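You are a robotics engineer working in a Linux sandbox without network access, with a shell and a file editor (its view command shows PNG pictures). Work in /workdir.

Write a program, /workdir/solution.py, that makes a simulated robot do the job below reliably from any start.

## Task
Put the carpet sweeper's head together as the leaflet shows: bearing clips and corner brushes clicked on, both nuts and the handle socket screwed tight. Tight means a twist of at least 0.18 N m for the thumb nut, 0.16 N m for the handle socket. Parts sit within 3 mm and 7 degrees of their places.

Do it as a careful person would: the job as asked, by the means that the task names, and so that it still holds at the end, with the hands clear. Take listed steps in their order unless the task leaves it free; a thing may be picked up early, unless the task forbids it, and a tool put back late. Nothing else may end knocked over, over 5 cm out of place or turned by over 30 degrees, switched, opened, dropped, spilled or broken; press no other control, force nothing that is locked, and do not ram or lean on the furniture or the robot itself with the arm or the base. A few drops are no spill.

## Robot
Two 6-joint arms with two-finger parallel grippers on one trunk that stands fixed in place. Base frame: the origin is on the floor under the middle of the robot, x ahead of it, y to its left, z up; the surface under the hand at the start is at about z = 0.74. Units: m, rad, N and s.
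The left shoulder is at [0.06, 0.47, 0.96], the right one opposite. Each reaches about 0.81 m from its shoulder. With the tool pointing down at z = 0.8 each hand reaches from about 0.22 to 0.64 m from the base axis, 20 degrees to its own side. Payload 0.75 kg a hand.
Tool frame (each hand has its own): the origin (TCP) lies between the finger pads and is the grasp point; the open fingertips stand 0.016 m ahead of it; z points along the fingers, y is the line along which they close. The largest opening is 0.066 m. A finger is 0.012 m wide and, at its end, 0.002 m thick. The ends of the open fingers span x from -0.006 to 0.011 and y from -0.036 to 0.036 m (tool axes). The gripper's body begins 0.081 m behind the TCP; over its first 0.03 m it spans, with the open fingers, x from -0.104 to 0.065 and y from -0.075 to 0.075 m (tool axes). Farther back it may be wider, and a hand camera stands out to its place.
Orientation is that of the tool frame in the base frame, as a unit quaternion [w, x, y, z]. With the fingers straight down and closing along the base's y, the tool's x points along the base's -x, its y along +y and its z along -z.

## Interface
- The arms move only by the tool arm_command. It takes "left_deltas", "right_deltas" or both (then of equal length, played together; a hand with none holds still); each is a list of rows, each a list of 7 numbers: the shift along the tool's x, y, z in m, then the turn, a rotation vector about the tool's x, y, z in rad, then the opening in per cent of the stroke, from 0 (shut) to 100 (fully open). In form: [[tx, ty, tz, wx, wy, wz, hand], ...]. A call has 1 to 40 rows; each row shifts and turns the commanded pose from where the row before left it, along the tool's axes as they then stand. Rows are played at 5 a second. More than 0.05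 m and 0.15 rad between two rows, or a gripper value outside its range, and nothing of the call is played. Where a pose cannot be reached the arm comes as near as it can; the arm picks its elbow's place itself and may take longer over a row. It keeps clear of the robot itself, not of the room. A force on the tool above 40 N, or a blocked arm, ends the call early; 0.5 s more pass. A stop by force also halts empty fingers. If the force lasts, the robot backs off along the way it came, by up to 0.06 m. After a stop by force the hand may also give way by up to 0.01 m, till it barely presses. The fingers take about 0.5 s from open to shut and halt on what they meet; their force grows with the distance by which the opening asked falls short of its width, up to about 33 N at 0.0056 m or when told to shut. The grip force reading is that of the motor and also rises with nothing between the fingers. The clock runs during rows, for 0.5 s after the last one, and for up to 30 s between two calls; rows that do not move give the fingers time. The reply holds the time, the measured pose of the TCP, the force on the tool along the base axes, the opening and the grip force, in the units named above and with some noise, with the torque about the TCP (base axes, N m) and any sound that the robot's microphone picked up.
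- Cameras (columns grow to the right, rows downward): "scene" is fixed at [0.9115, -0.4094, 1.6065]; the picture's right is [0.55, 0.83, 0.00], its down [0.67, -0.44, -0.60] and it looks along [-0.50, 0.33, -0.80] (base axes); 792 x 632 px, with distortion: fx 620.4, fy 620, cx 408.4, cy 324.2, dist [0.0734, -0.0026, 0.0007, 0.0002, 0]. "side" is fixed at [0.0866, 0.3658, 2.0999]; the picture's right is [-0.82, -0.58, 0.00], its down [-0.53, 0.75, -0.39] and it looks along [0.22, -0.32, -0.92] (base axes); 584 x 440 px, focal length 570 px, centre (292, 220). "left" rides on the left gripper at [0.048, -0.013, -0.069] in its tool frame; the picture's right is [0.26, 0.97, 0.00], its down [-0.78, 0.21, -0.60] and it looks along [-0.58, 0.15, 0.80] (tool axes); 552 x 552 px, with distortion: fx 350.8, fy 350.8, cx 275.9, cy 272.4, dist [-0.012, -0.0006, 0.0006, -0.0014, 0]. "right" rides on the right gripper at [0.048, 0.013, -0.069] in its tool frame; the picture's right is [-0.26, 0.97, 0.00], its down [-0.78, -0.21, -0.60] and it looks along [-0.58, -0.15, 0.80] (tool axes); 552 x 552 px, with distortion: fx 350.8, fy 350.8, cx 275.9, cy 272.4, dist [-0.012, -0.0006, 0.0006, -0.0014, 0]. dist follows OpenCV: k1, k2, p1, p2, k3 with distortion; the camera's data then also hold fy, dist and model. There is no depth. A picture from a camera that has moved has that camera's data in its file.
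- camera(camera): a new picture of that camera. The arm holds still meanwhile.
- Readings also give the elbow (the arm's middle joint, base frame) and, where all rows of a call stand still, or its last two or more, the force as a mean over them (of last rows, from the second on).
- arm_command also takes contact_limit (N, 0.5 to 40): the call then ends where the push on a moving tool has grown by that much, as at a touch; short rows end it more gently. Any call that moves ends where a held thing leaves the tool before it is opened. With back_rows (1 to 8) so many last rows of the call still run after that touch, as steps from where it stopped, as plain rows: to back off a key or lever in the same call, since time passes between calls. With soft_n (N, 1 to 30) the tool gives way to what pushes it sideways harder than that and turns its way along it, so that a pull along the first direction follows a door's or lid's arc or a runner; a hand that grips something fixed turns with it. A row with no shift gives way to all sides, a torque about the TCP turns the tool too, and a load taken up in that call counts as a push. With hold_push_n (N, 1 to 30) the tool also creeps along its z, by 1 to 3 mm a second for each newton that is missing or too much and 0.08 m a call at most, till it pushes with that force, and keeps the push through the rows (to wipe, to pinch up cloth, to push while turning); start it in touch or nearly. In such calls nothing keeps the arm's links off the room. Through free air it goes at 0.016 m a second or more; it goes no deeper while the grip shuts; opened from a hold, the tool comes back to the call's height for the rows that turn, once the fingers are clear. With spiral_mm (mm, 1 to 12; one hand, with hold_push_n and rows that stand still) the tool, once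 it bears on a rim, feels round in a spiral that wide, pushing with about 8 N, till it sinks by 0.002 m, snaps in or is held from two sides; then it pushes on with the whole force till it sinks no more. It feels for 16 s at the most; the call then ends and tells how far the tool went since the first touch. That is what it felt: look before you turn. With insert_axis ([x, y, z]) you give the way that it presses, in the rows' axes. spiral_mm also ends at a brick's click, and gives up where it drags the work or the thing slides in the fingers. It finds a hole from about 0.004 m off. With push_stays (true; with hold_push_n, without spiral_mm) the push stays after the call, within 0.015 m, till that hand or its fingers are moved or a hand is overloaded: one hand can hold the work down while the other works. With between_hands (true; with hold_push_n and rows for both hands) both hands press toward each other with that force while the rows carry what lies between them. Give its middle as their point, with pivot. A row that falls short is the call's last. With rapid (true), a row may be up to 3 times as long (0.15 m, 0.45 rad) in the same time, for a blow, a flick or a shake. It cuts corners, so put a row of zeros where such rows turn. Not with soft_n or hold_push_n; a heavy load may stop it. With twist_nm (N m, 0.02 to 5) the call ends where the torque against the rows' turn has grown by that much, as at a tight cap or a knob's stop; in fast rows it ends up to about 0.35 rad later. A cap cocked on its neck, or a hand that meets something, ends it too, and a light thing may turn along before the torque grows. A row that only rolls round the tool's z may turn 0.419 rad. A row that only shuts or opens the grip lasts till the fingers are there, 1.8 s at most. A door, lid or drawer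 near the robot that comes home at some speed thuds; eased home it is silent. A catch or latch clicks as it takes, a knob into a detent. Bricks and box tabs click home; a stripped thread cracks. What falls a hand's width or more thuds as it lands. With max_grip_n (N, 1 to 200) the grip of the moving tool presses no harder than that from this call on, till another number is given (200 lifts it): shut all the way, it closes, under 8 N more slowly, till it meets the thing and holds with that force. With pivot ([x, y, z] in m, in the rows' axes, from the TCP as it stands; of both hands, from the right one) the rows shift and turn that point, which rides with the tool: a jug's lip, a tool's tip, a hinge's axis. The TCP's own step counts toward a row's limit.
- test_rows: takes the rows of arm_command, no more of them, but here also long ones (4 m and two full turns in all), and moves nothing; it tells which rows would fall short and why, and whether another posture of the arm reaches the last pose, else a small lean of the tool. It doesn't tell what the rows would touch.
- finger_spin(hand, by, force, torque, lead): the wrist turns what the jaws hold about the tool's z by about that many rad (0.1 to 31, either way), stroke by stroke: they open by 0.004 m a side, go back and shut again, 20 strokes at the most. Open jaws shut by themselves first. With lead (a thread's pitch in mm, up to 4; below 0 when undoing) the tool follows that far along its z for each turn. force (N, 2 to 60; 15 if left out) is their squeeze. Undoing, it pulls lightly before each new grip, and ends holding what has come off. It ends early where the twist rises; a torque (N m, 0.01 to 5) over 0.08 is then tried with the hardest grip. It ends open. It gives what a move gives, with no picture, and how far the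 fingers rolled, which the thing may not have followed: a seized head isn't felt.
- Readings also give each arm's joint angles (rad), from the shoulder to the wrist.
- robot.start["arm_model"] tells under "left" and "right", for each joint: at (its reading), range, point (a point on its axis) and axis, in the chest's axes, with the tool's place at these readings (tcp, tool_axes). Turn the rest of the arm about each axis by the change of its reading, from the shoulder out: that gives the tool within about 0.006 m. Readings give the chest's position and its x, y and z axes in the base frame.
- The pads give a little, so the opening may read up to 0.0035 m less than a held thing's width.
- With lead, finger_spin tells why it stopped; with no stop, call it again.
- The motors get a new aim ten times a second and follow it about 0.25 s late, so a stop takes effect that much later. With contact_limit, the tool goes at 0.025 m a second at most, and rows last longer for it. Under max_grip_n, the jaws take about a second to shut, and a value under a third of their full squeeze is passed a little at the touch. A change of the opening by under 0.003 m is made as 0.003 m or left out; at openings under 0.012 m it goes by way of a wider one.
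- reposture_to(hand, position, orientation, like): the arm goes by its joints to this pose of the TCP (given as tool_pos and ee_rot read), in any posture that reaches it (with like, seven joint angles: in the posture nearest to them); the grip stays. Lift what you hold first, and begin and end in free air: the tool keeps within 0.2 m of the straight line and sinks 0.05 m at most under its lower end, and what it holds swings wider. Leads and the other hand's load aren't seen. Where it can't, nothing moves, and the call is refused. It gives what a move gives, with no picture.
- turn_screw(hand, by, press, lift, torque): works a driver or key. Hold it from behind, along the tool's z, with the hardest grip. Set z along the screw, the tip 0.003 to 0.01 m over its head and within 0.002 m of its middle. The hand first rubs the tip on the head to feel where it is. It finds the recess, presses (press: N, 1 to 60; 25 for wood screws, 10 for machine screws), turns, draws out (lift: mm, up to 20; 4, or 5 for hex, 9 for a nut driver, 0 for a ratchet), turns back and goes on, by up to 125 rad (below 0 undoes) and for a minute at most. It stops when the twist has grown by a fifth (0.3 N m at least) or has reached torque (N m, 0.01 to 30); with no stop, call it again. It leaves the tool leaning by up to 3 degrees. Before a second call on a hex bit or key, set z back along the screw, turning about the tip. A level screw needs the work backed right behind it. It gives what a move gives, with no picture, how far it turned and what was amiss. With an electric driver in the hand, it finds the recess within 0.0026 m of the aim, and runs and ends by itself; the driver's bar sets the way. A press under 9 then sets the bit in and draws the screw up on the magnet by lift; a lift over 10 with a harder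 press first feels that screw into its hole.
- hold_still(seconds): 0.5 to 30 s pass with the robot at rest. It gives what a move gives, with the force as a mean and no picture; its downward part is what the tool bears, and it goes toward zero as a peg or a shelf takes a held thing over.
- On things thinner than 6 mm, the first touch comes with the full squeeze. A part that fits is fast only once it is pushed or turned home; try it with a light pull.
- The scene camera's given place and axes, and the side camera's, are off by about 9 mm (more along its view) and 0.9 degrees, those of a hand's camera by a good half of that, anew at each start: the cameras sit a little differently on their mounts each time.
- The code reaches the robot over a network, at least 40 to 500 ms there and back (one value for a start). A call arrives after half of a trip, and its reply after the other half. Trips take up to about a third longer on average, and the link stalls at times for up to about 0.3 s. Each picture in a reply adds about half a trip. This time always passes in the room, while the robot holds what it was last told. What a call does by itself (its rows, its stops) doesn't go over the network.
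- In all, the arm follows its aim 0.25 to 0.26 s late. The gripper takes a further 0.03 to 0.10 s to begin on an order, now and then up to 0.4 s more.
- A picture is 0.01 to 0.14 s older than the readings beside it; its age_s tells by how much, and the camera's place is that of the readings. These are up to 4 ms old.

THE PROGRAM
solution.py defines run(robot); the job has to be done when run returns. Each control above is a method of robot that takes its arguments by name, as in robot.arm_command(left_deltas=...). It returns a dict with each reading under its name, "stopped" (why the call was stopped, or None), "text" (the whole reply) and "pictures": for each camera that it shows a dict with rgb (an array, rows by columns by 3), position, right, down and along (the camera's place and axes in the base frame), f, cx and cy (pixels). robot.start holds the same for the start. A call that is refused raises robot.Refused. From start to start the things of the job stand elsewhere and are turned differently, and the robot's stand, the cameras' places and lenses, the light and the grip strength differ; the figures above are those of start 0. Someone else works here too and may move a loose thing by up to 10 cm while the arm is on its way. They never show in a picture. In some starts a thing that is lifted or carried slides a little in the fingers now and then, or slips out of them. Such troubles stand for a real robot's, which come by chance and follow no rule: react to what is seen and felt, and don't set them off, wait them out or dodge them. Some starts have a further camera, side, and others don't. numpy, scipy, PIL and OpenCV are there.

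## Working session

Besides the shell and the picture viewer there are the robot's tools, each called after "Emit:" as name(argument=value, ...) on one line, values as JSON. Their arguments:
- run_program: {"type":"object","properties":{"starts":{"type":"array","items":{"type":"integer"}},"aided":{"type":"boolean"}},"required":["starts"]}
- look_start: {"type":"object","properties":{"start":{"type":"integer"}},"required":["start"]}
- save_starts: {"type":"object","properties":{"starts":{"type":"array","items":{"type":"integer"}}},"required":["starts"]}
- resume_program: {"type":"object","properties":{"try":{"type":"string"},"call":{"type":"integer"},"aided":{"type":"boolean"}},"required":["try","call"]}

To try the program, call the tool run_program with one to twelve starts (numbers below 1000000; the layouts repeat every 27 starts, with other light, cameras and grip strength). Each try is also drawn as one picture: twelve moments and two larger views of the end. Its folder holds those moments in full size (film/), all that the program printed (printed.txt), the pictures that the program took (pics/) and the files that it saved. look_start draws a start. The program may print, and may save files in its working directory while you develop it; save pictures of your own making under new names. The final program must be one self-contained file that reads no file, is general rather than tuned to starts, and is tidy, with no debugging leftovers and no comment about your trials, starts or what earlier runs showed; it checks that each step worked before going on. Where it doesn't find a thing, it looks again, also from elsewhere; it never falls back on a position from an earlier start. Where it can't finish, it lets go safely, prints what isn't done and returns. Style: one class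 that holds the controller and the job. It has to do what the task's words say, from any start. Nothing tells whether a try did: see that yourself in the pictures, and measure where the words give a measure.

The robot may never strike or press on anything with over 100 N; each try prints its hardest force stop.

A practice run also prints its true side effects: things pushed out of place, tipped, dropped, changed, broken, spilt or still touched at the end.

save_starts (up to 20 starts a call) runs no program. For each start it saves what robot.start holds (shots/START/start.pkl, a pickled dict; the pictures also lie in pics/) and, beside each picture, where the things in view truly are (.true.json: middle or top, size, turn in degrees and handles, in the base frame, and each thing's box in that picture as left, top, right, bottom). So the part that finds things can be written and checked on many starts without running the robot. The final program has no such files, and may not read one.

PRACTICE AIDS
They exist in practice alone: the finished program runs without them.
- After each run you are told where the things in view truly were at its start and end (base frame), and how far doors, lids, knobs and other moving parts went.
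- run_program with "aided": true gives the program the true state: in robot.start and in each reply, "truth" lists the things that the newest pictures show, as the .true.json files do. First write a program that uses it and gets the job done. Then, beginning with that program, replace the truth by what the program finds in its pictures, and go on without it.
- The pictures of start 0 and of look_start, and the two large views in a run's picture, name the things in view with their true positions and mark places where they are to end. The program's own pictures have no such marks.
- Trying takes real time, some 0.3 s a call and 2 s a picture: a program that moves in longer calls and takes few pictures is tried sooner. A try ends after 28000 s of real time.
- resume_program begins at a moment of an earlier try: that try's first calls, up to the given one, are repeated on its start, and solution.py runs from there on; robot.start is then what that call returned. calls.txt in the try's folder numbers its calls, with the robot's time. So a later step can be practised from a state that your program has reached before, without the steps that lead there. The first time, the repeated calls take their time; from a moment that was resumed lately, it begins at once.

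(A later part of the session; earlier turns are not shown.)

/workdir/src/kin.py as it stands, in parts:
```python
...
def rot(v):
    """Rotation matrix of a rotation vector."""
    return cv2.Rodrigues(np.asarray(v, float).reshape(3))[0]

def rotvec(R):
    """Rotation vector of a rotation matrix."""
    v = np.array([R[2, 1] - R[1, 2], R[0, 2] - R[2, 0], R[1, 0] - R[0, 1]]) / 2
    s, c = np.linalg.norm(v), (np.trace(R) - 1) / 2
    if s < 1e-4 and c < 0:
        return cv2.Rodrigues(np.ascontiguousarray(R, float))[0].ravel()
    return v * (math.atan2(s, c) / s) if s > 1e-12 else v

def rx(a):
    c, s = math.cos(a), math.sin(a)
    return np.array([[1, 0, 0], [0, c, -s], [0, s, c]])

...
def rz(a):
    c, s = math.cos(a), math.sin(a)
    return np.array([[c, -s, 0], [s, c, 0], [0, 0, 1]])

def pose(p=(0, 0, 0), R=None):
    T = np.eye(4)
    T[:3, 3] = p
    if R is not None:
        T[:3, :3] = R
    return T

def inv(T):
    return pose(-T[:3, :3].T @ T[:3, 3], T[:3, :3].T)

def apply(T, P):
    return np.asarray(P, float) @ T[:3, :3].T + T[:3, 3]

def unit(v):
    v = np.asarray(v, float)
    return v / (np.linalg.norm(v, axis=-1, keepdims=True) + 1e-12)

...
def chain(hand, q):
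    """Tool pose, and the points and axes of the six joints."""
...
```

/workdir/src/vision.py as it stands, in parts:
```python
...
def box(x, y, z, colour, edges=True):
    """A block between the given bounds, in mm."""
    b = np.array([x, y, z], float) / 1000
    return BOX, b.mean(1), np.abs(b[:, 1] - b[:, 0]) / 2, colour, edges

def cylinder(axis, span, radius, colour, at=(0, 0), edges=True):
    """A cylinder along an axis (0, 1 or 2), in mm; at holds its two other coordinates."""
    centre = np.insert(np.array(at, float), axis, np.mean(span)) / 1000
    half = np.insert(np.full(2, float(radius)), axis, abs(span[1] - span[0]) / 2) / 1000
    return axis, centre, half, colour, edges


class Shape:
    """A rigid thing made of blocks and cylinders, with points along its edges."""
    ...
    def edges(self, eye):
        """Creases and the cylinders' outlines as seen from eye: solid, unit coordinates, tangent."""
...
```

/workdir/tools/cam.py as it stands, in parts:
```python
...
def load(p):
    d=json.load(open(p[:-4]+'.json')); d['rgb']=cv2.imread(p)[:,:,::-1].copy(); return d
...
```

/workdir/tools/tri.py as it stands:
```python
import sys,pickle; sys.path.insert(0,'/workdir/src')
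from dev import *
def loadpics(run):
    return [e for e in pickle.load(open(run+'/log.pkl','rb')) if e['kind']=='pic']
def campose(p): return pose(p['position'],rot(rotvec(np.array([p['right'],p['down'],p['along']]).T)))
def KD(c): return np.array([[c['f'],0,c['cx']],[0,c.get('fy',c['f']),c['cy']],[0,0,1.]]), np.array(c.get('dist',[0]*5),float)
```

```bash
cd /workdir; cat >> src/vision.py <<'E'


class Body:
    """Something with a pose: a thing, or the camera of one picture."""

    def __init__(self, T, shape=None, name=''):
        self.T, self.shape, self.name = T, shape, name


class View(Body):
    """A picture, with its camera's pose and the pixels that the hand leaves free."""

    def __init__(self, picture):
        R = rot(rotvec(np.array([picture['right'], picture['down'], picture['along']]).T))
        super().__init__(pose(picture['position'], R))
        self.told = self.T.copy()
        self.f = np.array([picture['f'], picture.get('fy', picture['f'])])
        self.c = np.array([picture['cx'], picture['cy']]) - 0.0
        self.dist = np.array(picture.get('dist', [0] * 5), float)
        self.rgb = np.asarray(picture['rgb'])
        self.tone = cv2.GaussianBlur(np.log(self.rgb.astype(np.float32) + 22), (0, 0), 0.7)
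        self.free = np.zeros(self.rgb.shape[:2], np.uint8)
        self.free[3:-3, 3:-3] = 1

    def pixels(self, X):
        """Pixels of points given in the camera's axes."""
        p = X[:, :2] / np.maximum(X[:, 2:], 1e-3)
        x, y = p.T
        r2 = np.minimum(x * x + y * y, 4)
        k1, k2, p1, p2 = self.dist[:4]
        p = p * (1 + k1 * r2 + k2 * r2 * r2)[:, None]
        p += np.stack([2 * p1 * x * y + p2 * (r2 + 2 * x * x), p1 * (r2 + 2 * y * y) + 2 * p2 * x * y], 1)
        return p * self.f + self.c

    def project(self, P):
        return self.pixels(apply(inv(self.T), np.atleast_2d(P)))

    def rays(self, uv):
        """Directions through pixels, in the base frame."""
        uv = np.atleast_2d(uv).astype(float)
        X = np.ones((len(uv), 3))
        X[:, :2] = (uv - self.c) / self.f
        for _ in range(2):
            X[:, :2] += (uv - self.pixels(X)) / self.f
        return X @ self.T[:3, :3].T

    def on_level(self, uv, z):
        d = self.rays(uv)
        return self.T[:3, 3] + d * ((z - self.T[2, 3]) / np.minimum(d[:, 2:], -1e-3))

    def is_free(self, uv):
        h, w = self.free.shape
        u, v = np.clip(uv + 0.5, 0, [w - 1, h - 1]).astype(int).T
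        return self.free[v, u] > 0

    def cast(self, bodies, rays, shrink=0.0):
        """Depth, colour and number of the body that each ray meets first."""
        depth, colour, which = np.full(len(rays), np.inf), np.full(len(rays), -1), np.full(len(rays), -1)
        for i, b in enumerate(bodies):
            d, solid = b.shape.cast(apply(inv(b.T), self.T[:3, 3]), rays @ b.T[:3, :3], shrink)
            nearer = d < depth
            depth[nearer], colour[nearer], which[nearer] = d[nearer], b.shape.colour[solid[nearer]], i
        return depth, colour, which


def sample(image, uv):
    return cv2.remap(image, uv[..., 0].astype(np.float32), uv[..., 1].astype(np.float32), cv2.INTER_LINEAR, borderMode=cv2.BORDER_REPLICATE)


class Edges:
    """The edge points of a body that a view should show, and the picture's edges near each."""

    def __init__(self, view, body, others, reach, spacing=2.5):
        self.view, self.body, shape = view, body, body.shape
        M = inv(view.T) @ body.T
        solid, u, tangent = shape.edges(inv(M)[:3, 3])
        P = shape.centre[solid] + u * shape.half[solid]
        X = apply(M, P)
        uv = view.pixels(X)
        along = (view.pixels(X + 1e-4 * tangent @ M[:3, :3].T) - uv) * (shape.step / 1e-4)
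        length = np.linalg.norm(along, axis=1)
        turn = np.arange(len(P)) * 0.618034 % 1
        k = np.flatnonzero((X[:, 2] > 0.02) & view.is_free(uv) & (turn * spacing < length))
        scene = [body] + [b for b in others if b is not body]
        k = k[view.cast(scene, X[k] @ view.T[:3, :3].T, 1.5e-4)[0] > 1 - 6e-4 / X[k, 2]]
        self.solid, self.u, self.P, self.uv, along = solid[k], u[k], P[k], uv[k], unit(along[k])
        self.normal = along[:, ::-1] * [1, -1]
        self.count = len(k)
        if self.count:
            self.sides = [view.cast(scene, view.rays(self.uv + s * self.normal))[1] for s in (-1.5, 1.5)]
            self._search(along, reach)

    def _search(self, along, reach):
        steps = np.arange(-reach - 3, reach + 4)
        line = self.uv[:, None] + steps[:, None] * self.normal[:, None]
        tones = [sample(self.view.tone, line + s * along[:, None]) for s in (-1.5, 0, 1.5)]
        tone = sum(tones) / 3
        slope = np.linalg.norm(tone[:, 3:-1] - tone[:, 1:-3], axis=2)
        before, here, after = slope[:, :-2], slope[:, 1:-1], slope[:, 2:]
        cross = np.linalg.norm(tones[2] - tones[0], axis=2)[:, 3:-3]
        strength = np.maximum(here - 0.7 * cross - 0.03, 0) * (here >= before) * (here > after)
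        strength = strength / (strength + 0.15) * self.view.is_free(line[:, 3:-3].reshape(-1, 2)).reshape(here.shape)
        strength *= self._likely(line)
        offset = steps[3:-3] + 0.5 * (after - before) / np.maximum(2 * here - before - after, 1e-6)
        best = np.argsort(-strength, axis=1)[:, :2 + reach // 3]
        self.strength = np.take_along_axis(strength, best, 1)
        self.offset = np.clip(np.take_along_axis(offset, best, 1), -reach - 1, reach + 1)

    def _likely(self, line):
        return 1

    def linear(self, sigma):
        """Residuals, weights and their derivatives for the body's and the camera's pose."""
        M = inv(self.view.T) @ self.body.T
        X = apply(M, self.P)
        miss = ((self.view.pixels(X) - self.uv) * self.normal).sum(1)[:, None] - self.offset
        w = self.strength * np.exp(-0.5 * (miss / sigma) ** 2)
        total = w.sum(1)
        g = self.normal * self.view.f / X[:, 2:]
        g = np.column_stack([g, -(g * X[:, :2]).sum(1) / X[:, 2]])
        h = g @ M[:3, :3]
        return (w * miss).sum(1) / (total + 1e-9), total / (total + 0.12), np.hstack([h, np.cross(self.P, h)]), np.hstack([-g, np.cross(g, X)])

    def support(self):
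        """Share of the edge points that have an edge of the picture on them."""
        return self.linear(1.0)[1].mean() if self.count else 0.0


def step_of(d):
    return pose(d[:3], rot(d[3:]))

def gap(A, B):
    """The step that leads from pose A to pose B, in A's axes."""
    D = inv(A) @ B
    return np.concatenate([D[:3, 3], rotvec(D[:3, :3])])

def spread(T, shift, turn):
    """Prior of a pose: it lies within so many m and rad of T, along and about the base's axes."""
    W = np.zeros((6, 6))
    W[:3, :3] = T[:3, :3] / (np.ones(3) * shift)[:, None]
    W[3:, 3:] = T[:3, :3] / (np.ones(3) * turn)[:, None]
    return T.copy(), W.T @ W

def adjust(groups, priors, sigmas):
    """Move the bodies and cameras named in priors till the model's edges lie on the picture's."""
    at = {b: slice(6 * i, 6 * i + 6) for i, b in enumerate(priors)}
    for sigma in sigmas:
        H, g = np.zeros((6 * len(at),) * 2), np.zeros(6 * len(at))
        for b, (T, W) in priors.items():
            H[at[b], at[b]] += W
            g[at[b]] += W @ gap(T, b.T)
        for e in groups:
            if e.count:
                r, w, *J = e.linear(sigma)
                w = w / (4 * sigma ** 2)
                links = [(at[b], j) for b, j in zip((e.body, e.view), J) if b in at]
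                for a, Ja in links:
                    g[a] += Ja.T @ (w * r)
                    for b, Jb in links:
                        H[a, b] += Ja.T @ (w[:, None] * Jb)
        d = -np.linalg.solve(H, g)
        for b in at:
            b.T = b.T @ step_of(d[at[b]])
    return H

def fit(views, bodies, others, priors, reaches=(8, 3)):
    """Match the bodies' edges in the views, searching ever more narrowly."""
    for reach in reaches:
        groups = [Edges(v, b, others, reach) for v in views for b in bodies]
        sigmas = np.geomspace(max(reach / 2, 1), max(reach / 6, 0.8), 6)
        adjust(groups, priors, sigmas)
    return groups
E
cat > tools/models0.py <<'E'
from vision import *
MAT,TABLE,DARK,WOOD,YELLOW,BLUE,RED,METAL,CREAM,BRASS,GREY,ANY=range(12)
PM=(-1,1)
P=dict(bx=87,by=99.5,H=34,S=93.5,px=80,py=126.5,pz=24.6,pr=3,bl=65,bo=113,bI=103,bh=14,no=101,ni=91,nl=84,bi=72,iw=70,iw2=73,ow=96.5,ex=87,ex2=72.5,ey=133.6,ez=13,ez0=9,ws=32.4,w=3.1,sz=23,wb=6,fx=19,fz=8,fz0=6,
 cr=7,cz=54,sr=3,bp=2.5,b0=14,b1=22,b00=0,g0=20,g1=22,g2=27,g3=29,gy=64,gz=32,
 mx0=-230,mx1=120,my0=-430,my1=430,
 wcx=-25.5,wcy=-220,wcw=12,wc0=10.5,wc1=14.5,wch=27,rcx=65,rcy=-310,rcw=12,rc0=68,rc1=72,rch=27,
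 ycx=-140,ycy=-60,ycw=20,yc0=42,yc1=52,ych=10,ycH=14,ycw0=13,ccx=-140,ccy=160,cc0=50,cc1=62,ccw=12,ccg=2.5,cch=14,
 rr=11,rl=64,ra=2.5,rcr=7,rcl=77,wr=23,ww=6,whr=15,whw=6.5,wbr=5,wbw=9,wa=2.5,
 kz=8,kx=4.5,ky=2,kl=11,kly=4.5,ph=34,pt=2,ptw=4,ptx=15,cb=27,cpl=66,cpt=1.2,cpi=58,hr=8,hh=37,hw=13,hx=92,hy=104.5,hhr=4,hrx=92.5,yt=6,ybr=11,ybz=20,ysr=4,yhr=4,nr=13.2,nh=3,kr=11,kL=35,kh=4,kH=8)
def build(P):
    class p: pass
    p.__dict__  # noqa
    for k,v in P.items(): setattr(p,k,v)
    S={}
    f=[]
    for s in PM:
        f+=[box((s*p.bi,s*p.bx),(-p.by,p.by),(p.b00,p.H),DARK),box((s*p.fx,s*p.bi),(-p.iw,p.iw),(p.fz0,p.fz),DARK),
            cylinder(2,(p.H,p.cz),p.cr,DARK,(s*80,0)),cylinder(2,(p.cz,p.S),p.sr,METAL,(s*80,0)),
            box((-p.ex,-p.ex2),(s*p.by,s*p.ey),(p.ez0,p.ez),DARK),cylinder(2,(p.ez,p.pz),p.pr,METAL,(-p.px,s*p.py)),
            box((s*p.bx,s*(p.bx+p.bp)),(-p.by-p.bp,p.by+p.bp),(p.b0,p.b1),DARK),box((-p.bx,p.bx),(s*p.by,s*(p.by+p.bp)),(p.b0,p.b1),DARK),
            box((-p.bi,p.bi),(s*p.iw,s*p.iw2),(p.wb,p.sz),DARK),box((-p.bi,p.bi),(s*p.ow,s*p.by),(p.wb,p.sz),DARK),
            box((-p.ws+p.w,p.ws-p.w),(s*p.ow,s*p.by),(p.sz,p.H),DARK)]
        for t in PM:
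            f+=[box((t*(p.ws+p.w),t*p.bi),(s*p.ow,s*p.by),(p.sz,p.H),DARK),box((t*(p.ws+p.w),t*p.bi),(s*p.iw,s*p.iw2),(p.sz,p.H),DARK),box((t*p.w,t*(p.ws-p.w)),(s*p.iw,s*p.iw2),(p.sz,p.H),DARK),
                box((t*p.g0,t*p.g1),(s*p.gy,s*p.iw),(p.fz,p.gz),DARK),box((t*p.g2,t*p.g3),(s*p.gy,s*p.iw),(p.fz,p.gz),DARK)]
    S['frame']=f
    m=[box((p.mx0,p.mx1),(p.my0,p.my1),(-0.3,0),MAT),box((p.mx0,p.mx1),(p.my0,p.my1),(-8,-0.3),WOOD)]
    for s in PM:
        m+=[box((s*p.ni,s*p.no),(-p.nl,p.nl),(0,p.bh),WOOD),box((-p.bl,p.bl),(s*p.bI,s*p.bo),(0,p.bh),WOOD)]
        m+=[box((p.wcx-p.wcw,p.wcx+p.wcw),(p.wcy-58*i+s*p.wc0,p.wcy-58*i+s*p.wc1),(0,p.wch),WOOD) for i in range(4)]
        m+=[box((p.rcx-p.rcw,p.rcx+p.rcw),(p.rcy+s*p.rc0,p.rcy+s*p.rc1),(0,p.rch),WOOD),box((p.ycx-p.ycw,p.ycx+p.ycw),(p.ycy+s*p.yc0,p.ycy+s*p.yc1),(0,p.ych),WOOD)]
        m+=[box((p.ccx-60*i+t*p.ccg,p.ccx-60*i+t*p.ccw),(p.ccy+s*p.cc0,p.ccy+s*p.cc1),(0,p.cch),WOOD) for i in range(2) for t in PM]
    S['board']=m
    S['roller']=[cylinder(1,(-p.rl,p.rl),p.rr,WOOD),cylinder(1,(-80,80),p.ra,METAL),cylinder(1,(-p.rl+3,p.rl-3),18,ANY,edges=False)]+[cylinder(1,(s*p.rcl,s*92),p.rcr,DARK) for s in PM]
    S['wheel']=[cylinder(1,(-p.ww,p.ww),p.wr,DARK),cylinder(1,(-p.whw,p.whw),p.whr,CREAM),cylinder(1,(-p.wbw,p.wbw),p.wbr,CREAM),cylinder(1,(-14.5,14.5),p.wa,METAL)]
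    S['clip']=[box((-11,11),(-4.5,4.5),(p.kz-14,14),YELLOW)]+[box((s*p.kx,s*p.kl),(t*p.ky,t*p.kly),(-14,p.kz-14),YELLOW) for s in PM for t in PM]
    S['pan']=[box((-19,19),(-68.5,68.5),(-23,-21),BLUE),box((-p.ptx,p.ptx),(-p.ptw,p.ptw),(-21,23),BLUE)]+[b for s in PM for b in(box((s*(19-p.pt),s*19),(-68.5,68.5),(-21,p.ph-23),BLUE),box((p.pt-19,19-p.pt),(s*(68.5-p.pt),s*68.5),(-21,p.ph-23),BLUE))]
    S['comb']=[box((-3.5,3.5),(-69,69),(p.cb-20,20),GREY),box((-p.cpt,p.cpt),(-p.cpi,p.cpi),(-14,p.cb-20),ANY,False)]+[box((-p.cpt,p.cpt),(s*p.cpi,s*p.cpl),(-20,p.cb-20),GREY) for s in PM]
    S['brush']=[cylinder(2,(-5,11),p.hr,CREAM),cylinder(2,(-11,-5),17,ANY,edges=False)]
    S['hood']=[box((-p.hx,p.hx),(-p.hy,p.hy),(-24.5,p.hh-24.5),RED),box((-p.hrx,p.hrx),(-p.hw,p.hw),(p.hh-24.5,24.5),RED)]+[cylinder(2,(24,24.55),p.hhr,DARK,(s*80,0)) for s in PM]
    S['yoke']=[box((-12,12),(-92,92),(-17,p.yt-17),METAL),cylinder(2,(p.yt-17,p.ybz-17),p.ybr,METAL),cylinder(2,(p.ybz-17,17),p.ysr,METAL)]+[cylinder(2,(p.yt-17.5,p.yt-16.95),p.yhr,DARK,(0,s*80)) for s in PM]
    S['nut']=[cylinder(2,(-7,7),p.nr,BRASS),cylinder(2,(-7.05,7.05),p.nh,DARK)]
    S['socket']=[cylinder(2,(-p.kL,p.kL),p.kr,DARK),cylinder(2,(-p.kL-.05,0),p.kh,ANY),cylinder(2,(0,p.kL+.05),p.kH,ANY)]
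    return S
E
cat > tools/draw.py <<'E'
from vision import *
def overlay(view,bodies,others=None,s=2,crop=None,gamma=0.65,groups=None):
    im=cv2.resize(((view.rgb[:,:,::-1]/255.)**gamma*255).astype(np.uint8),None,fx=s,fy=s,interpolation=cv2.INTER_CUBIC)
    for b in bodies:
        e=Edges(view,b,bodies if others is None else others,3,spacing=1.5)
        if not e.count: continue
        w=e.linear(1.0)[1]
        for (u,v),k in zip(e.uv,w): cv2.circle(im,(int((u+.5)*s*16-8),int((v+.5)*s*16-8)),12,(0,255,0) if k>.4 else (255,0,255),-1,cv2.LINE_AA,4)
    if crop: im=im[int(crop[1]*s):int(crop[3]*s),int(crop[0]*s):int(crop[2]*s)]
    return im
def mosaic(ims,ncol,out,labels=None):
    H=max(i.shape[0] for i in ims); W=max(i.shape[1] for i in ims)
    n=-(-len(ims)//ncol); M=np.zeros((n*H,ncol*W,3),np.uint8)
    for k,i in enumerate(ims):
        i=i.copy()
        if labels: cv2.putText(i,str(labels[k]),(5,18),0,0.6,(0,255,255),2)
        M[k//ncol*H:k//ncol*H+i.shape[0],k%ncol*W:k%ncol*W+i.shape[1]]=i
    cv2.imwrite(out,M)
E
cat > tools/fit0.py <<'E'
import sys; sys.path.insert(0,'/workdir/tools')
from tri import *
from models0 import *
from draw import *
E=loadpics('runs/005_start3')[:39]
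free={}
for h in('left','right'):
    m=np.percentile([e['pic']['rgb'].max(2) for e in E if e['c']==h],80,axis=0)
    m=(m<62).astype(np.uint8); m=cv2.morphologyEx(m,cv2.MORPH_OPEN,np.ones((5,5))); n,l,st,_=cv2.connectedComponentsWithStats(m)
    out=np.zeros_like(m)
    for i in range(1,n):
        if st[i,4]>5000: cv2.fillConvexPoly(out,cv2.convexHull(np.argwhere(l==i)[:,::-1].astype(np.int32)),1)
    free[h]=1-cv2.dilate(out,np.ones((13,13)))
V=[View(e['pic']) for e in E]
for v,e in zip(V,E): v.free&=free[e['c']]; v.hand=e['c']
S={k:Shape(v) for k,v in build(P).items()}
B=[Body(pose([.505,.025,.748]),S['board'],'board'),Body(pose([.505,.025,.748]),S['frame'],'frame'),Body(pose([.57,-.285,.773]),S['roller'],'roller')]
B+=[Body(pose([.4795,-.195-.058*i,.773]),S['wheel'],'wheel') for i in range(4)]
B+=[Body(pose([x,.365,.771]),S['pan'],'pan') for x in(.302,.372)]+[Body(pose([x,.185,.771]),S['comb'],'comb') for x in(.305,.365)]
B+=[Body(pose([.52,.325,.7725]),S['hood'],'hood'),Body(pose([.365,-.035,.775]),S['yoke'],'yoke'),Body(pose([.272,.041,.755]),S['nut'],'nut')]
B+=[Body(pose([.295,-.294,.759]),S['brush'],'brush'),Body(pose([.277,-.386,.759]),S['brush'],'brush')]
B+=[Body(pose([.426,-.182,.7525],rz(np.radians(175-90+180))@rx(np.pi/2)),S['clip'],'clip'),Body(pose([.587,-.16,.7525],rz(np.radians(63+90))@rx(np.pi/2)),S['clip'],'clip')]
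def coarse(v,bodies):
    # best image shift and roll of the model's edges over the gradient
    gx=cv2.Sobel(v.tone,cv2.CV_32F,1,0)/4; gy=cv2.Sobel(v.tone,cv2.CV_32F,0,1)/4
    G=[Edges(v,b,bodies,1,6) for b in bodies]; G=[g for g in G if g.count]
    uv=np.vstack([g.uv for g in G]); n=np.vstack([g.normal for g in G])
    maps=[]
    for a in np.arange(8)*np.pi/8:
        m=np.linalg.norm(gx*np.cos(a)+gy*np.sin(a),axis=2)-np.linalg.norm(-gx*np.sin(a)+gy*np.cos(a),axis=2)-.03; m=np.maximum(m,0); m=m/(m+.15)*v.free
        maps.append(np.pad(cv2.GaussianBlur(cv2.dilate(m.astype(np.float32),np.ones((3,3))),(0,0),2),80))
    k=np.round(np.arctan2(n[:,1],n[:,0])%np.pi/(np.pi/8)).astype(int)%8; best=(0,)
    for r in np.arange(-.12,.121,.015):
      for s in (.92,.96,1,1.04,1.08):
        q=np.round((uv-v.c)@rz(r)[:2,:2].T*s+v.c).astype(int).clip(0,551)
        acc=sum(maps[kk][y+10:y+151:2,x+10:x+151:2] for kk,(x,y) in zip(k,q))
        if acc.max()>best[0]: i=np.unravel_index(acc.argmax(),acc.shape); best=(acc.max(),(uv-v.c)@rz(r)[:2,:2].T*s+v.c+[i[1]*2-70,i[0]*2-70])
    W=np.vstack([apply(g.body.T,g.P) for g in G]); Ti=inv(v.T)
    ok,r,t=cv2.solvePnP(W,best[1],np.array([[v.f[0],0,v.c[0]],[0,v.f[1],v.c[1]],[0,0,1]]),v.dist,rotvec(Ti[:3,:3]).reshape(3,1).copy(),Ti[:3,3].reshape(3,1).copy(),True)
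    v.T=inv(pose(t.ravel(),rot(r)))
if __name__=='__main__':
    for i,v in enumerate(V):
        t=time.time(); coarse(v,B)
        G=fit([v],B,B,{v:spread(v.told,.03,.1)},(14,8,4)); n=sum(g.count for g in G)
        print(i,v.hand,gap(v.told,v.T),n,round(sum(g.support()*g.count for g in G)/n,2),round(time.time()-t,1))
    pickle.dump([v.T for v in V],open('v/cams0.pkl','wb'))
    ids=[0,4,10,12,14,16,30,32,36]
    mosaic([overlay(V[i],B,s=1.2) for i in ids],3,'v/a.png',ids)
E
python3 tools/fit0.py
```

```text
0 left [ 0.0065 -0.0102 -0.0118  0.0033 -0.0548  0.0393] 3981 0.56 1.2
1 left [-0.0053 -0.008  -0.0139 -0.0007 -0.0372  0.052 ] 2904 0.58 0.9
2 left [-0.002  -0.0107 -0.0118 -0.0123 -0.0368  0.0467] 3969 0.57 1.2
3 left [ 0.0024 -0.0078 -0.0118  0.0038 -0.0496  0.046 ] 1935 0.62 0.7
4 left [-0.0106 -0.0036 -0.0104  0.0034 -0.0092  0.0619] 3467 0.57 1.2
5 left [-0.0113 -0.0052 -0.01    0.0008 -0.0034  0.0644] 2786 0.52 1.0
6 left [-0.004  -0.0091 -0.014  -0.0064 -0.0338  0.0515] 1848 0.6 0.6
7 left [ 0.0059 -0.0042 -0.0115  0.0136 -0.054   0.0528] 2827 0.54 1.0
8 left [-0.0039 -0.0024 -0.0125  0.0065 -0.0369  0.0518] 2294 0.5 0.8
9 left [-0.0066 -0.0076 -0.0164 -0.0007 -0.0386  0.0496] 3049 0.55 1.0
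10 left [-0.0128 -0.0135 -0.0037 -0.0443  0.0147  0.0716] 2915 0.47 1.0
11 left [ 0.0019 -0.0062 -0.0064  0.0062 -0.0526  0.0444] 2063 0.51 0.8
12 left [-0.0202  0.0013 -0.0176  0.0167  0.0478  0.0778] 2320 0.47 0.8
13 left [-0.0025 -0.0043 -0.0065 -0.0014 -0.0199  0.0638] 2149 0.45 0.8
14 left [-0.0064 -0.0042 -0.0231 -0.0034 -0.0107  0.057 ] 1644 0.49 0.5
15 left [-0.0066 -0.0068 -0.0067 -0.0129 -0.0371  0.0484] 934 0.53 0.5
16 left [-0.0013 -0.0126 -0.0036 -0.0226 -0.0482  0.0434] 2752 0.56 0.9
17 left [-0.0002 -0.0042 -0.0124  0.0162 -0.0524  0.0356] 2003 0.52 0.8
18 left [-0.0004  0.0122 -0.0122 -0.0082  0.0899  0.0886] 2167 0.34 0.7
19 left [-0.0004 -0.0024 -0.0085  0.0194 -0.0508  0.0444] 2434 0.58 0.9
20 right [-0.0118 -0.0062  0.0033 -0.0244  0.064  -0.0298] 4288 0.54 1.2
21 right [-0.0024 -0.0116 -0.0042 -0.0535  0.0276 -0.0439] 2750 0.59 0.9
22 right [ 0.0057  0.0017  0.0041  0.0305  0.0007 -0.0597] 4199 0.56 1.2
23 right [-0.0039  0.0007 -0.0049  0.0071  0.0312 -0.0443] 2694 0.4 1.0
24 right [ 0.0064 -0.0037  0.0032  0.0229  0.0072 -0.0735] 3597 0.59 1.2
25 right [ 0.0085 -0.0051  0.0041  0.0162  0.0085 -0.0764] 2588 0.57 0.9
26 right [ 0.0001 -0.0126 -0.0042 -0.0528  0.0289 -0.0725] 1608 0.58 0.7
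27 right [-0.0137 -0.0049 -0.0021 -0.0154  0.0785 -0.024 ] 2886 0.5 1.1
28 right [ 0.0033 -0.0039 -0.0014 -0.0307  0.0399 -0.0865] 3068 0.5 1.0
29 right [ 0.0051 -0.0086 -0.0054 -0.0427  0.0581 -0.0712] 2834 0.55 1.0
30 right [ 0.0097  0.0015  0.0122  0.0294 -0.0525 -0.071 ] 1383 0.5 0.6
31 right [-0.0014  0.0039 -0.0002  0.0109  0.0668 -0.0643] 1208 0.48 0.6
32 right [ 0.0007 -0.0022  0.002  -0.0012 -0.0199 -0.0578] 1456 0.53 0.7
33 right [ 0.0019 -0.0018 -0.0052  0.0079  0.0528 -0.0932] 1460 0.49 0.7
34 right [ 0.0031  0.0052 -0.0012  0.0348 -0.0218 -0.0845] 2195 0.49 0.9
35 right [-0.0017 -0.006   0.0012 -0.0092  0.0539 -0.0939] 1845 0.6 0.7
36 right [ 0.001  -0.006   0.0104 -0.045  -0.0317 -0.0947] 608 0.56 0.4
37 right [-0.005   0.001   0.0028 -0.0131  0.0878 -0.0712] 2673 0.53 0.8
38 right [ 0.0002 -0.0057  0.0017  0.0341  0.0684 -0.043 ] 2414 0.54 0.9
```

View /workdir/v/a.png

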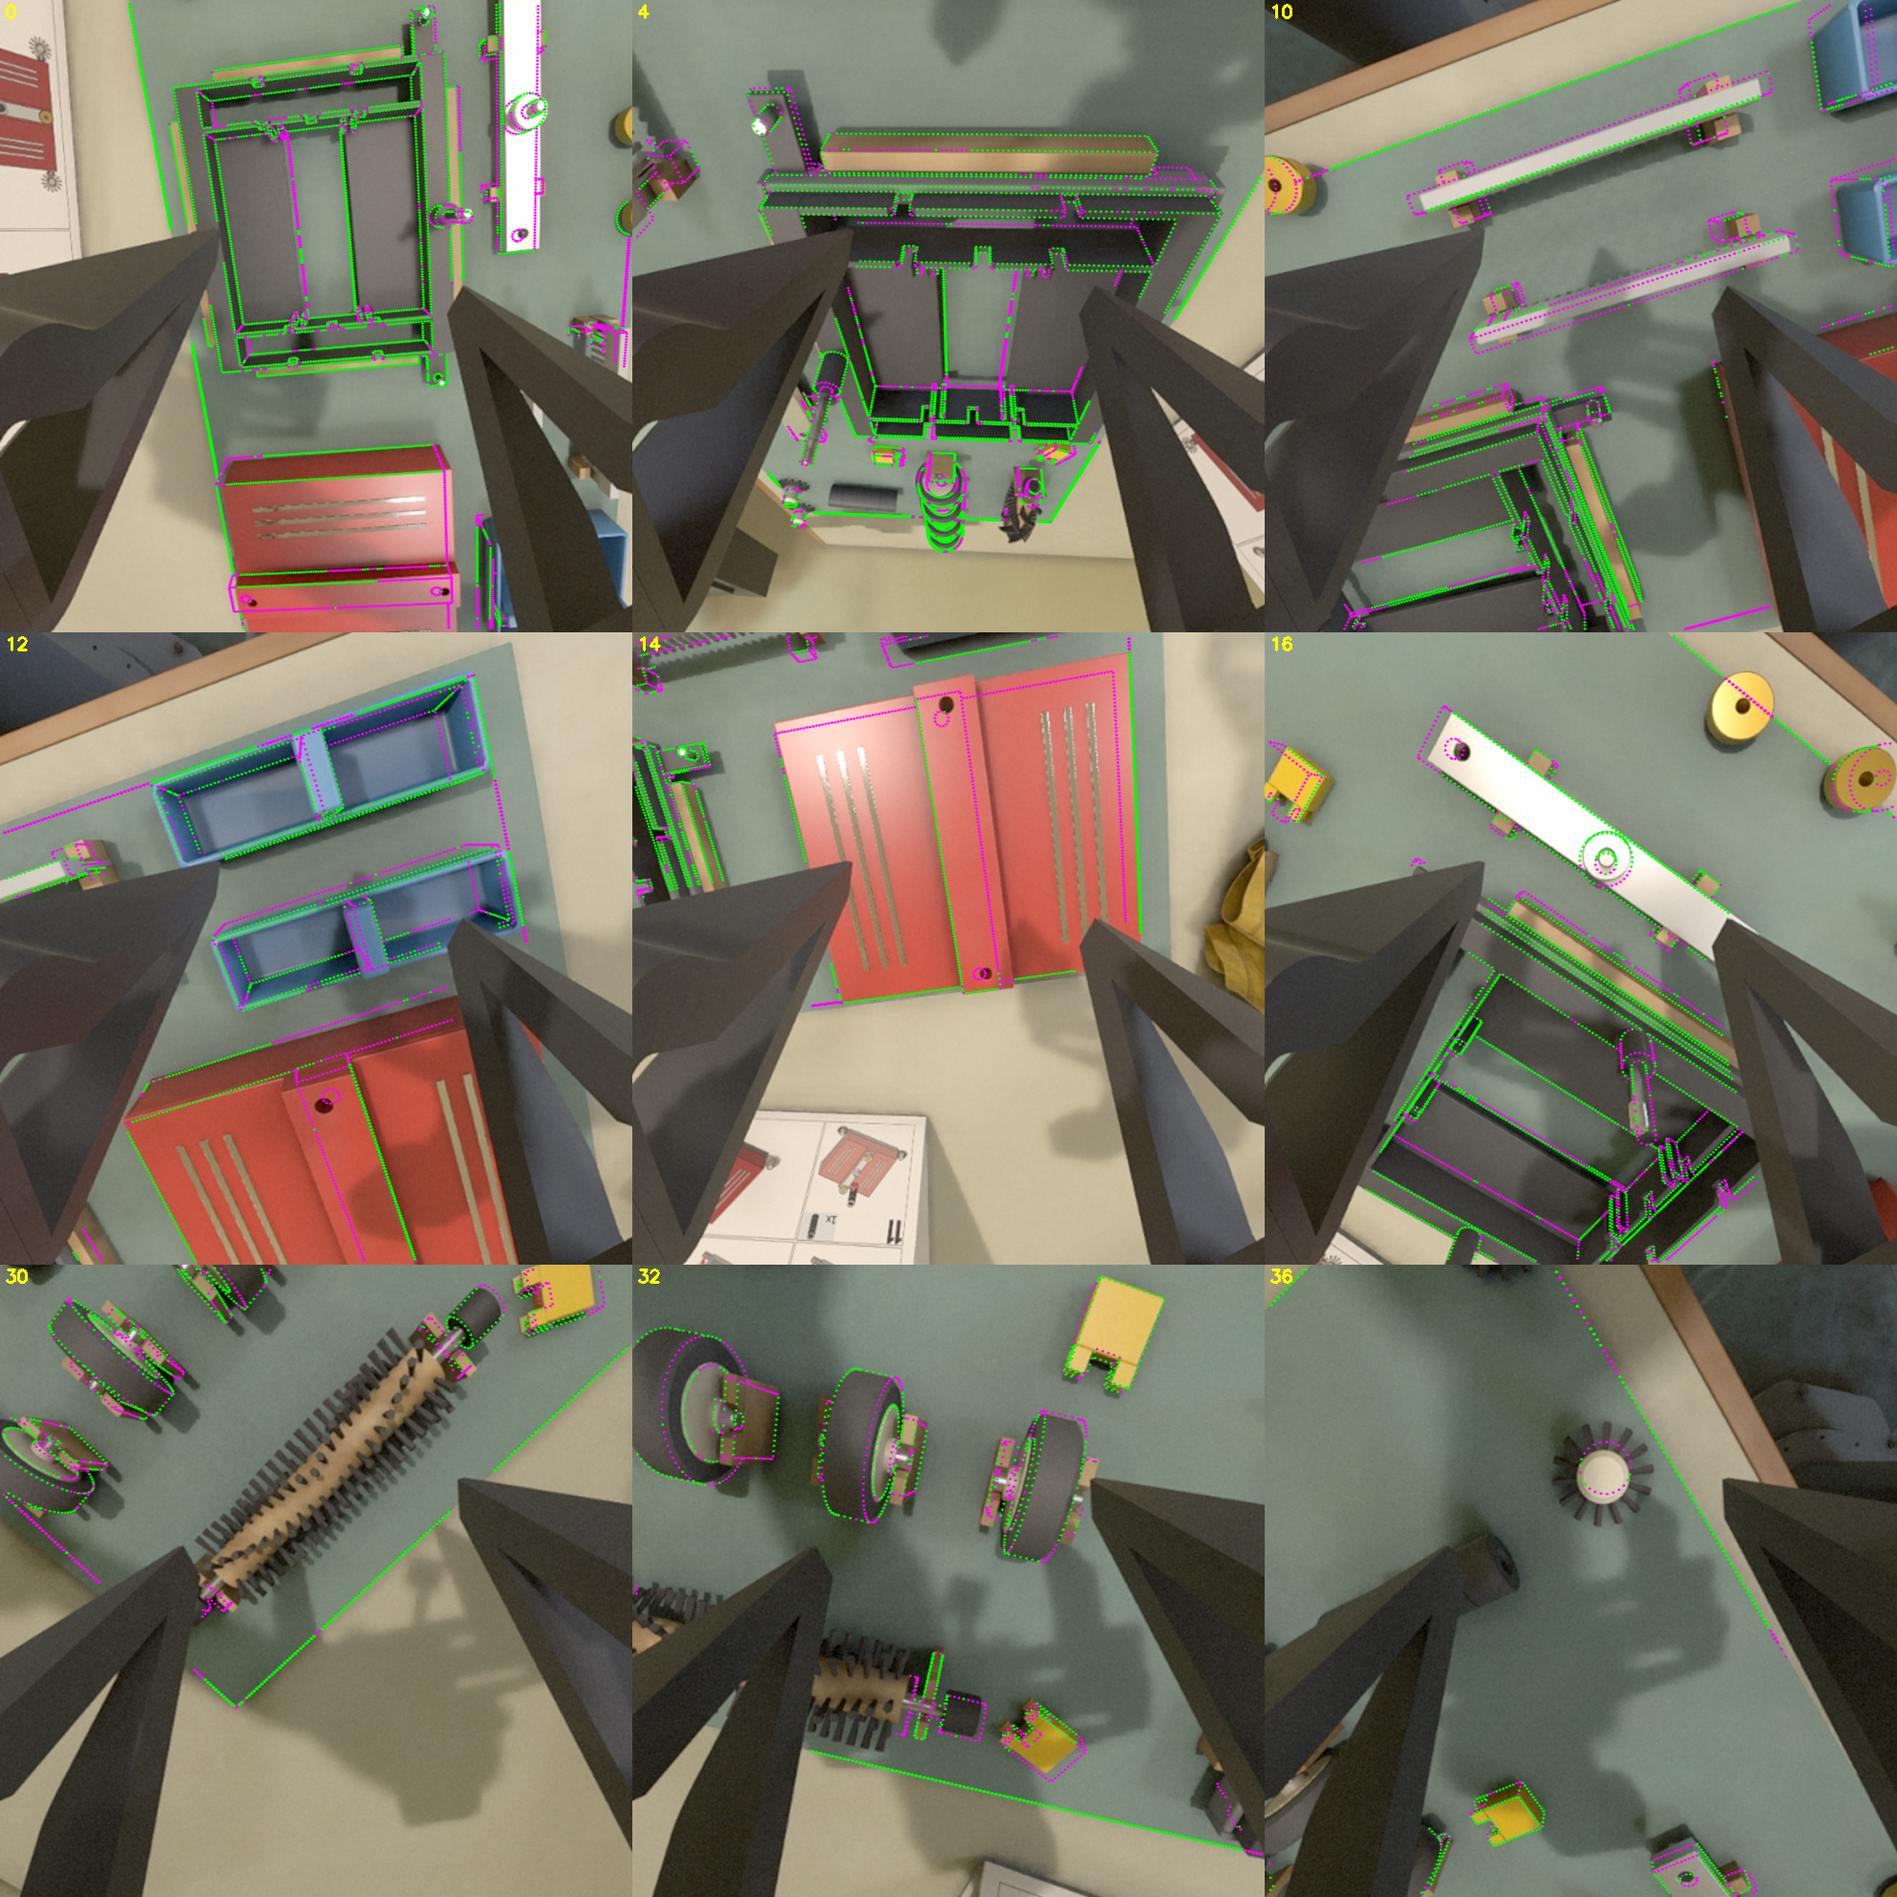

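```bash
cd /workdir; cat > tools/fit1.py <<'E'
import sys; sys.path.insert(0,'/workdir/tools')
from fit0 import *
from scipy.optimize import least_squares
for v,T in zip(V,pickle.load(open('v/cams0.pkl','rb'))): v.T=T
for v in V: v.q=ik(v.hand,v.told@inv(CAM[v.hand]))
def kinfit(ids,h,verbose=True):
    def model(x,v):
        q=v.q+x[:6]; T,Pn,A=chain(h,q)
        arm=lambda k,p:np.cross(p-Pn[k],[0,0,-1])@A[k]
        com=(Pn[3]+T[:3,3])/2
        q=q+np.array([0,x[12]*(arm(1,com)+arm(1,Pn[2])*1.5),x[13]*arm(2,com),x[14]*arm(3,com),x[15]*arm(4,com),0])
        return fk(h,q)@CAM[h]@step_of(x[6:12])
    def res(x): return np.concatenate([gap(model(x,V[i]),V[i].T)/([.001]*3+[.005]*3) for i in ids]+[x/np.array([.05]*6+[.005]*3+[.01]*3+[.2]*4)])
    s=least_squares(res,np.zeros(16),loss='soft_l1')
    if verbose:
        print(h,s.x)
        for i in ids: print(i,gap(model(s.x,V[i]),V[i].T)*1000,V[i].q.round(2))
    return lambda v:model(s.x,v)
def ba(P,B,V,priors,reach,free=True):
    names=list(P); S0={k:Shape(v) for k,v in build(P).items()}
    for b in B: b.shape=S0[b.name]
    G=[Edges(v,b,B,reach,4) for v in V for b in B]; G=[g for g in G if g.count]
    arr=lambda P:{k:(np.array([s[1] for s in v]),np.array([s[2] for s in v])) for k,v in build(P).items()}
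    A0=arr(P); dA={k:[] for k in A0}
    for j,n in enumerate(names):
        A=arr({**P,n:P[n]+.1})
        for k in A:
            dc,dh=(A[k][0]-A0[k][0])*10,(A[k][1]-A0[k][1])*10
            if np.abs(dc).max()+np.abs(dh).max()>1e-9: dA[k].append((j,dc,dh))
    at={b:np.arange(6)+6*i+len(names) for i,b in enumerate(priors)}; N=len(names)+6*len(at)
    for sigma in np.geomspace(max(reach/2,1),max(reach/6,.8),5):
        H=np.zeros((N,N)); g=np.zeros(N); A=arr(P)
        H[:len(names),:len(names)]+=np.eye(len(names))*(1/1.0**2 if free else 1e6)
        for b,(T,W) in priors.items(): H[np.ix_(at[b],at[b])]+=W; g[at[b]]+=W@gap(T,b.T)
        for e in G:
            c,h=A[e.body.name]; e.P=c[e.solid]+e.u*h[e.solid]
            r,w,Jb,Jc=e.linear(sigma); w=w/(4*sigma**2)
            js=[j for j,_,_ in dA[e.body.name]]; Jp=np.stack([((dc[e.solid]+e.u*dh[e.solid])*Jb[:,:3]).sum(1) for _,dc,dh in dA[e.body.name]],1)
            J=np.hstack([Jp,Jb,Jc]); ix=np.concatenate([js,at[e.body],at[e.view]])
            H[np.ix_(ix,ix)]+=J.T@(w[:,None]*J); g[ix]+=J.T@(w*r)
        d=-np.linalg.solve(H,g)
        for j,n in enumerate(names): P[n]+=d[j]
        for b in at: b.T=b.T@step_of(d[at[b]])
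    print(reach,sum(g.support()*g.count for g in G)/sum(g.count for g in G))
if __name__=='__main__':
    good={'left':[0,1,2,3,4,5,6,7,9,11,17,19],'right':[20,21,22,24,25,26,27,28,29,35,37]}
    pri={b:spread(b.T,[.0004,.0004,.0003],.004) for b in B}
    pri[B[0]]=spread(B[0].T,1e-5,1e-5); pri[B[1]]=spread(B[1].T,[.002,.002,1e-5],[1e-4,1e-4,.01])
    for it in range(2):
        M={h:kinfit(good[h],h,False) for h in good}
        for i,v in enumerate(V):
            if i not in good[v.hand]: v.T=M[v.hand](v)
            pri[v]=spread(M[v.hand](v),.003,.012)
        for reach in (14,10,7,5,4): ba(P,B,V,pri,reach,reach<14)
        good={h:[i for i,v in enumerate(V) if v.hand==h] for h in good}
    for h in good: kinfit(good[h],h)
    print({k:round(float(v),1) for k,v in P.items()})
    pickle.dump((P,[v.T for v in V],[b.T for b in B]),open('v/ba1.pkl','wb'))
    ids=[0,4,10,12,14,16,30,32,36]
    mosaic([overlay(V[i],B,s=1.15) for i in ids],3,'v/a.png',ids)
E
time python3 tools/fit1.py
```

```text
14 0.5260391613160662
10 0.6143705400485932
7 0.6803775358677701
5 0.6911070039074324
4 0.6995069769319203
14 0.6974628557361257
10 0.6914892056408076
7 0.7082324759086394
5 0.7093952525722887
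4 0.7111764498936134
left [-0.0013 -0.0041  0.0075 -0.0004 -0.0164  0.0576 -0.0063 -0.0028 -0.0125  0.0079  0.0047  0.0076  0.0009  0.0022 -0.0276 -0.03  ]
0 [ 0.245   0.1614 -0.0156  5.1839 -4.3244 -2.1124] [-0.66  0.88  0.52 -0.32  1.51 -1.94]
1 [-0.1275 -0.1909  0.0553 -0.3925 -2.0831  0.7483] [-0.92  0.87  0.68  0.13  1.53 -0.56]
2 [ 0.5831 -0.2593 -0.1879 -2.4856 -5.1673  1.2129] [-0.4   1.01  0.58 -0.77  1.66 -0.44]
3 [ 0.8267  0.3063  0.0758  0.5827 -5.105  -0.3709] [-0.53  1.01  0.63 -0.39  1.55 -1.27]
4 [-0.5538 -0.0199 -0.2349 -0.1834  2.0806  1.8981] [-0.57  0.79  1.06 -0.22  1.25  1.29]
5 [-0.5975  0.0201 -0.1341  0.0307  0.7077  4.199 ] [-0.62  0.91  0.84 -0.48  1.19  1.23]
6 [ 0.3606 -0.1399 -0.0284 -1.264  -1.3218 -0.2931] [-0.78  0.73  1.16  0.12  1.15 -0.68]
7 [ 0.3324  0.5646  0.7616  3.2842 -2.4387 -1.3049] [-0.79  0.98  0.58  0.13  1.52 -2.39]
8 [ 0.0011  0.152  -0.1693  0.119   2.4521  1.0616] [-0.84  0.32  1.99  0.27  0.45 -0.43]
9 [-0.138  -0.2746  0.1165  0.0529  2.1562  2.3313] [-1.05  0.45  1.79  0.82  0.48 -0.93]
10 [ 0.0487 -0.6506  0.3059 -1.9571 -2.278  -2.163 ] [-0.7   0.56  1.47 -0.17  1.46 -0.14]
11 [-0.2203 -0.2213  0.4825 -1.223   2.9947  2.7283] [-1.05  0.11  2.42  1.07  0.37 -1.58]
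12 [ 0.4337  0.1034 -0.077   0.4637 -2.938  -2.34  ] [-0.34  0.3   1.91 -0.04  1.31  0.19]
13 [ 0.0307  0.7763 -0.1927 -1.3951  2.2524  0.7014] [-0.21 -0.23  2.82 -1.26  0.19  1.46]
14 [ -5.9569   6.6854 -20.2202  29.9048  44.8863  -6.5021] [-0.26  0.9   0.53 -0.1   2.07  0.08]
15 [ 0.7239  0.6939 -0.5575  0.3063  0.655  -1.9991] [-0.32  0.06  2.29  0.09  0.28  0.22]
16 [ 0.3174  0.2301  0.2771  0.4428 -3.1719  0.1533] [-0.87  0.97  0.69 -0.37  1.47 -1.23]
17 [ 0.3839 -0.9802  0.6598 -1.7648  1.0261  0.8934] [-1.23  0.64  1.51  0.6   0.74 -1.18]
18 [-0.5767 -0.5831  1.8798 -0.0722  1.233  -1.1124] [-1.12  0.95  0.79  0.01  1.78  0.21]
19 [-3.176  -1.8957 -3.2958 -1.9866 10.9686  2.4538] [-1.34  0.35  2.    0.62  0.58 -1.36]
right [ 0.0217  0.0023 -0.0012 -0.0526 -0.0041 -0.026  -0.0007 -0.0042 -0.0007 -0.0107  0.0005 -0.0006  0.0006 -0.0071  0.0148  0.0117]
20 [-0.0607 -0.3287  0.1278  0.1851  2.1079  1.6565] [0.77 0.87 0.58 0.17 1.32 2.39]
21 [ 0.2612  0.6192 -0.0938 -1.3487  0.8124  1.1577] [ 0.95  0.91  0.55 -0.08  1.48  1.04]
22 [-0.3878  0.4756  0.1761  2.0293 -0.2888  2.6543] [ 0.75  0.9   0.65  0.04  1.43 -1.35]
23 [-1.2518 -0.1547  0.0043  0.6164  4.6646  2.1231] [0.62 0.9  0.84 0.37 1.25 1.72]
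24 [ 0.0238  0.149  -0.0524 -0.9859  0.4119 -3.5821] [ 0.61  0.86  0.95  0.27  1.24 -1.15]
25 [-0.007  -0.0678  0.4896  0.8355 -2.2029 -3.7018] [ 0.73  0.94  0.77  0.34  1.1  -1.14]
26 [-0.4981 -0.0625  0.0042 -1.9409  0.8741 -0.1997] [ 0.83  0.72  1.18 -0.09  1.02  0.74]
27 [-0.511  -0.1361  0.1047 -1.4539  2.8326  2.368 ] [ 0.85  0.95  0.68 -0.15  1.34  2.43]
28 [ 0.3717  0.2956  0.2261  0.7977 -4.5203  1.3945] [ 0.95  0.46  1.75 -0.37  0.67  0.41]
29 [-0.5795 -0.4159  0.5635 -0.1864 -2.2245 -3.6958] [ 1.08  0.55  1.61 -0.7   0.52  0.94]
30 [-1.8551 -0.0475  0.2093  3.6542  2.027   1.3487] [0.19 0.98 0.64 0.34 1.71 0.78]
31 [-0.0055  0.5208 -1.319   5.2424 -3.423  -1.869 ] [ 0.37  0.35  2.05 -0.37  0.18 -0.31]
32 [-0.6661 -0.8289 -0.5522 -1.0189  2.3122  2.2109] [0.49 0.98 0.79 0.08 1.72 0.07]
33 [ 0.5593 -0.5934 -0.4211 -3.2365 -2.682  -1.6874] [ 0.5   0.34  2.1   0.38  0.2  -0.29]
34 [-0.0776  0.5024  0.2148  3.2     1.2906  3.0652] [ 0.77  0.76  1.21 -0.21  1.44 -0.65]
35 [ 0.9445 -1.0213  0.1586 -2.209  -1.3032 -1.2221] [ 0.61  0.28  2.08  0.23  0.47 -0.06]
36 [ 1.2549  0.3578  0.4851 -0.5353  0.8882  3.4511] [ 0.71  0.35  1.97 -0.09  1.18 -0.4 ]
37 [ 1.137   1.3118  0.1987  0.5719 -0.5026 -2.1975] [ 0.87 -0.25  2.87 -1.51  0.22  1.6 ]
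38 [ 1.2084 -0.6314 -5.5071 -6.5168 -1.1925 -5.8939] [-0.18  0.56  1.83  0.88  1.06 -2.23]
{'bx': 87.9, 'by': 100.2, 'H': 34.6, 'S': 95.7, 'px': 79.9, 'py': 127.2, 'pz': 26.0, 'pr': 2.8, 'bl': 59.9, 'bo': 113.0, 'bI': 105.1, 'bh': 15.6, 'no': 95.7, 'ni': 87.7, 'nl': 83.9, 'bi': 72.2, 'iw': 70.0, 'iw2': 73.3, 'ow': 97.0, 'ex': 87.2, 'ex2': 73.0, 'ey': 134.1, 'ez': 14.6, 'ez0': 14.6, 'ws': 31.9, 'w': 3.7, 'sz': 23.7, 'wb': 9.3, 'fx': 22.3, 'fz': 11.5, 'fz0': 11.5, 'cr': 6.8, 'cz': 60.6, 'sr': 2.8, 'bp': 3.9, 'b0': 11.8, 'b1': 23.8, 'b00': 9.7, 'g0': 22.2, 'g1': 22.2, 'g2': 30.4, 'g3': 31.0, 'gy': 64.2, 'gz': 35.1, 'mx0': -235.1, 'mx1': 124.9, 'my0': -439.4, 'my1': 440.5, 'wcx': -25.0, 'wcy': -220.3, 'wcw': 14.1, 'wc0': 11.4, 'wc1': 15.5, 'wch': 27.8, 'rcx': 65.2, 'rcy': -312.6, 'rcw': 13.9, 'rc0': 71.6, 'rc1': 75.9, 'rch': 27.9, 'ycx': -140.0, 'ycy': -60.0, 'ycw': 19.9, 'yc0': 45.0, 'yc1': 55.0, 'ych': 9.6, 'ycH': 14.0, 'ycw0': 13.0, 'ccx': -139.9, 'ccy': 160.2, 'cc0': 58.1, 'cc1': 57.9, 'ccw': 11.9, 'ccg': -0.0, 'cch': 17.9, 'rr': 8.9, 'rl': 62.2, 'ra': -0.0, 'rcr': 7.6, 'rcl': 78.2, 'wr': 22.1, 'ww': 6.9, 'whr': 16.1, 'whw': 6.8, 'wbr': 5.3, 'wbw': 11.0, 'wa': 1.2, 'kz': 7.4, 'kx': 4.8, 'ky': 3.4, 'kl': 11.1, 'kly': 4.8, 'ph': 31.6, 'pt': 2.6, 'ptw': 5.8, 'ptx': 15.0, 'cb': 25.0, 'cpl': 69.1, 'cpt': 1.5, 'cpi': 57.2, 'hr': 9.0, 'hh': 36.5, 'hw': 17.1, 'hx': 92.2, 'hy': 104.3, 'hhr': 3.9, 'hrx': 92.8, 'yt': 7.7, 'ybr': 10.8, 'ybz': 19.8, 'ysr': 3.2, 'yhr': 3.7, 'nr': 13.1, 'nh': 3.0, 'kr': 11.0, 'kL': 35.0, 'kh': 4.0, 'kH': 8.0}
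real	0m39.325s
user	0m48.384s
sys	0m0.500s
```

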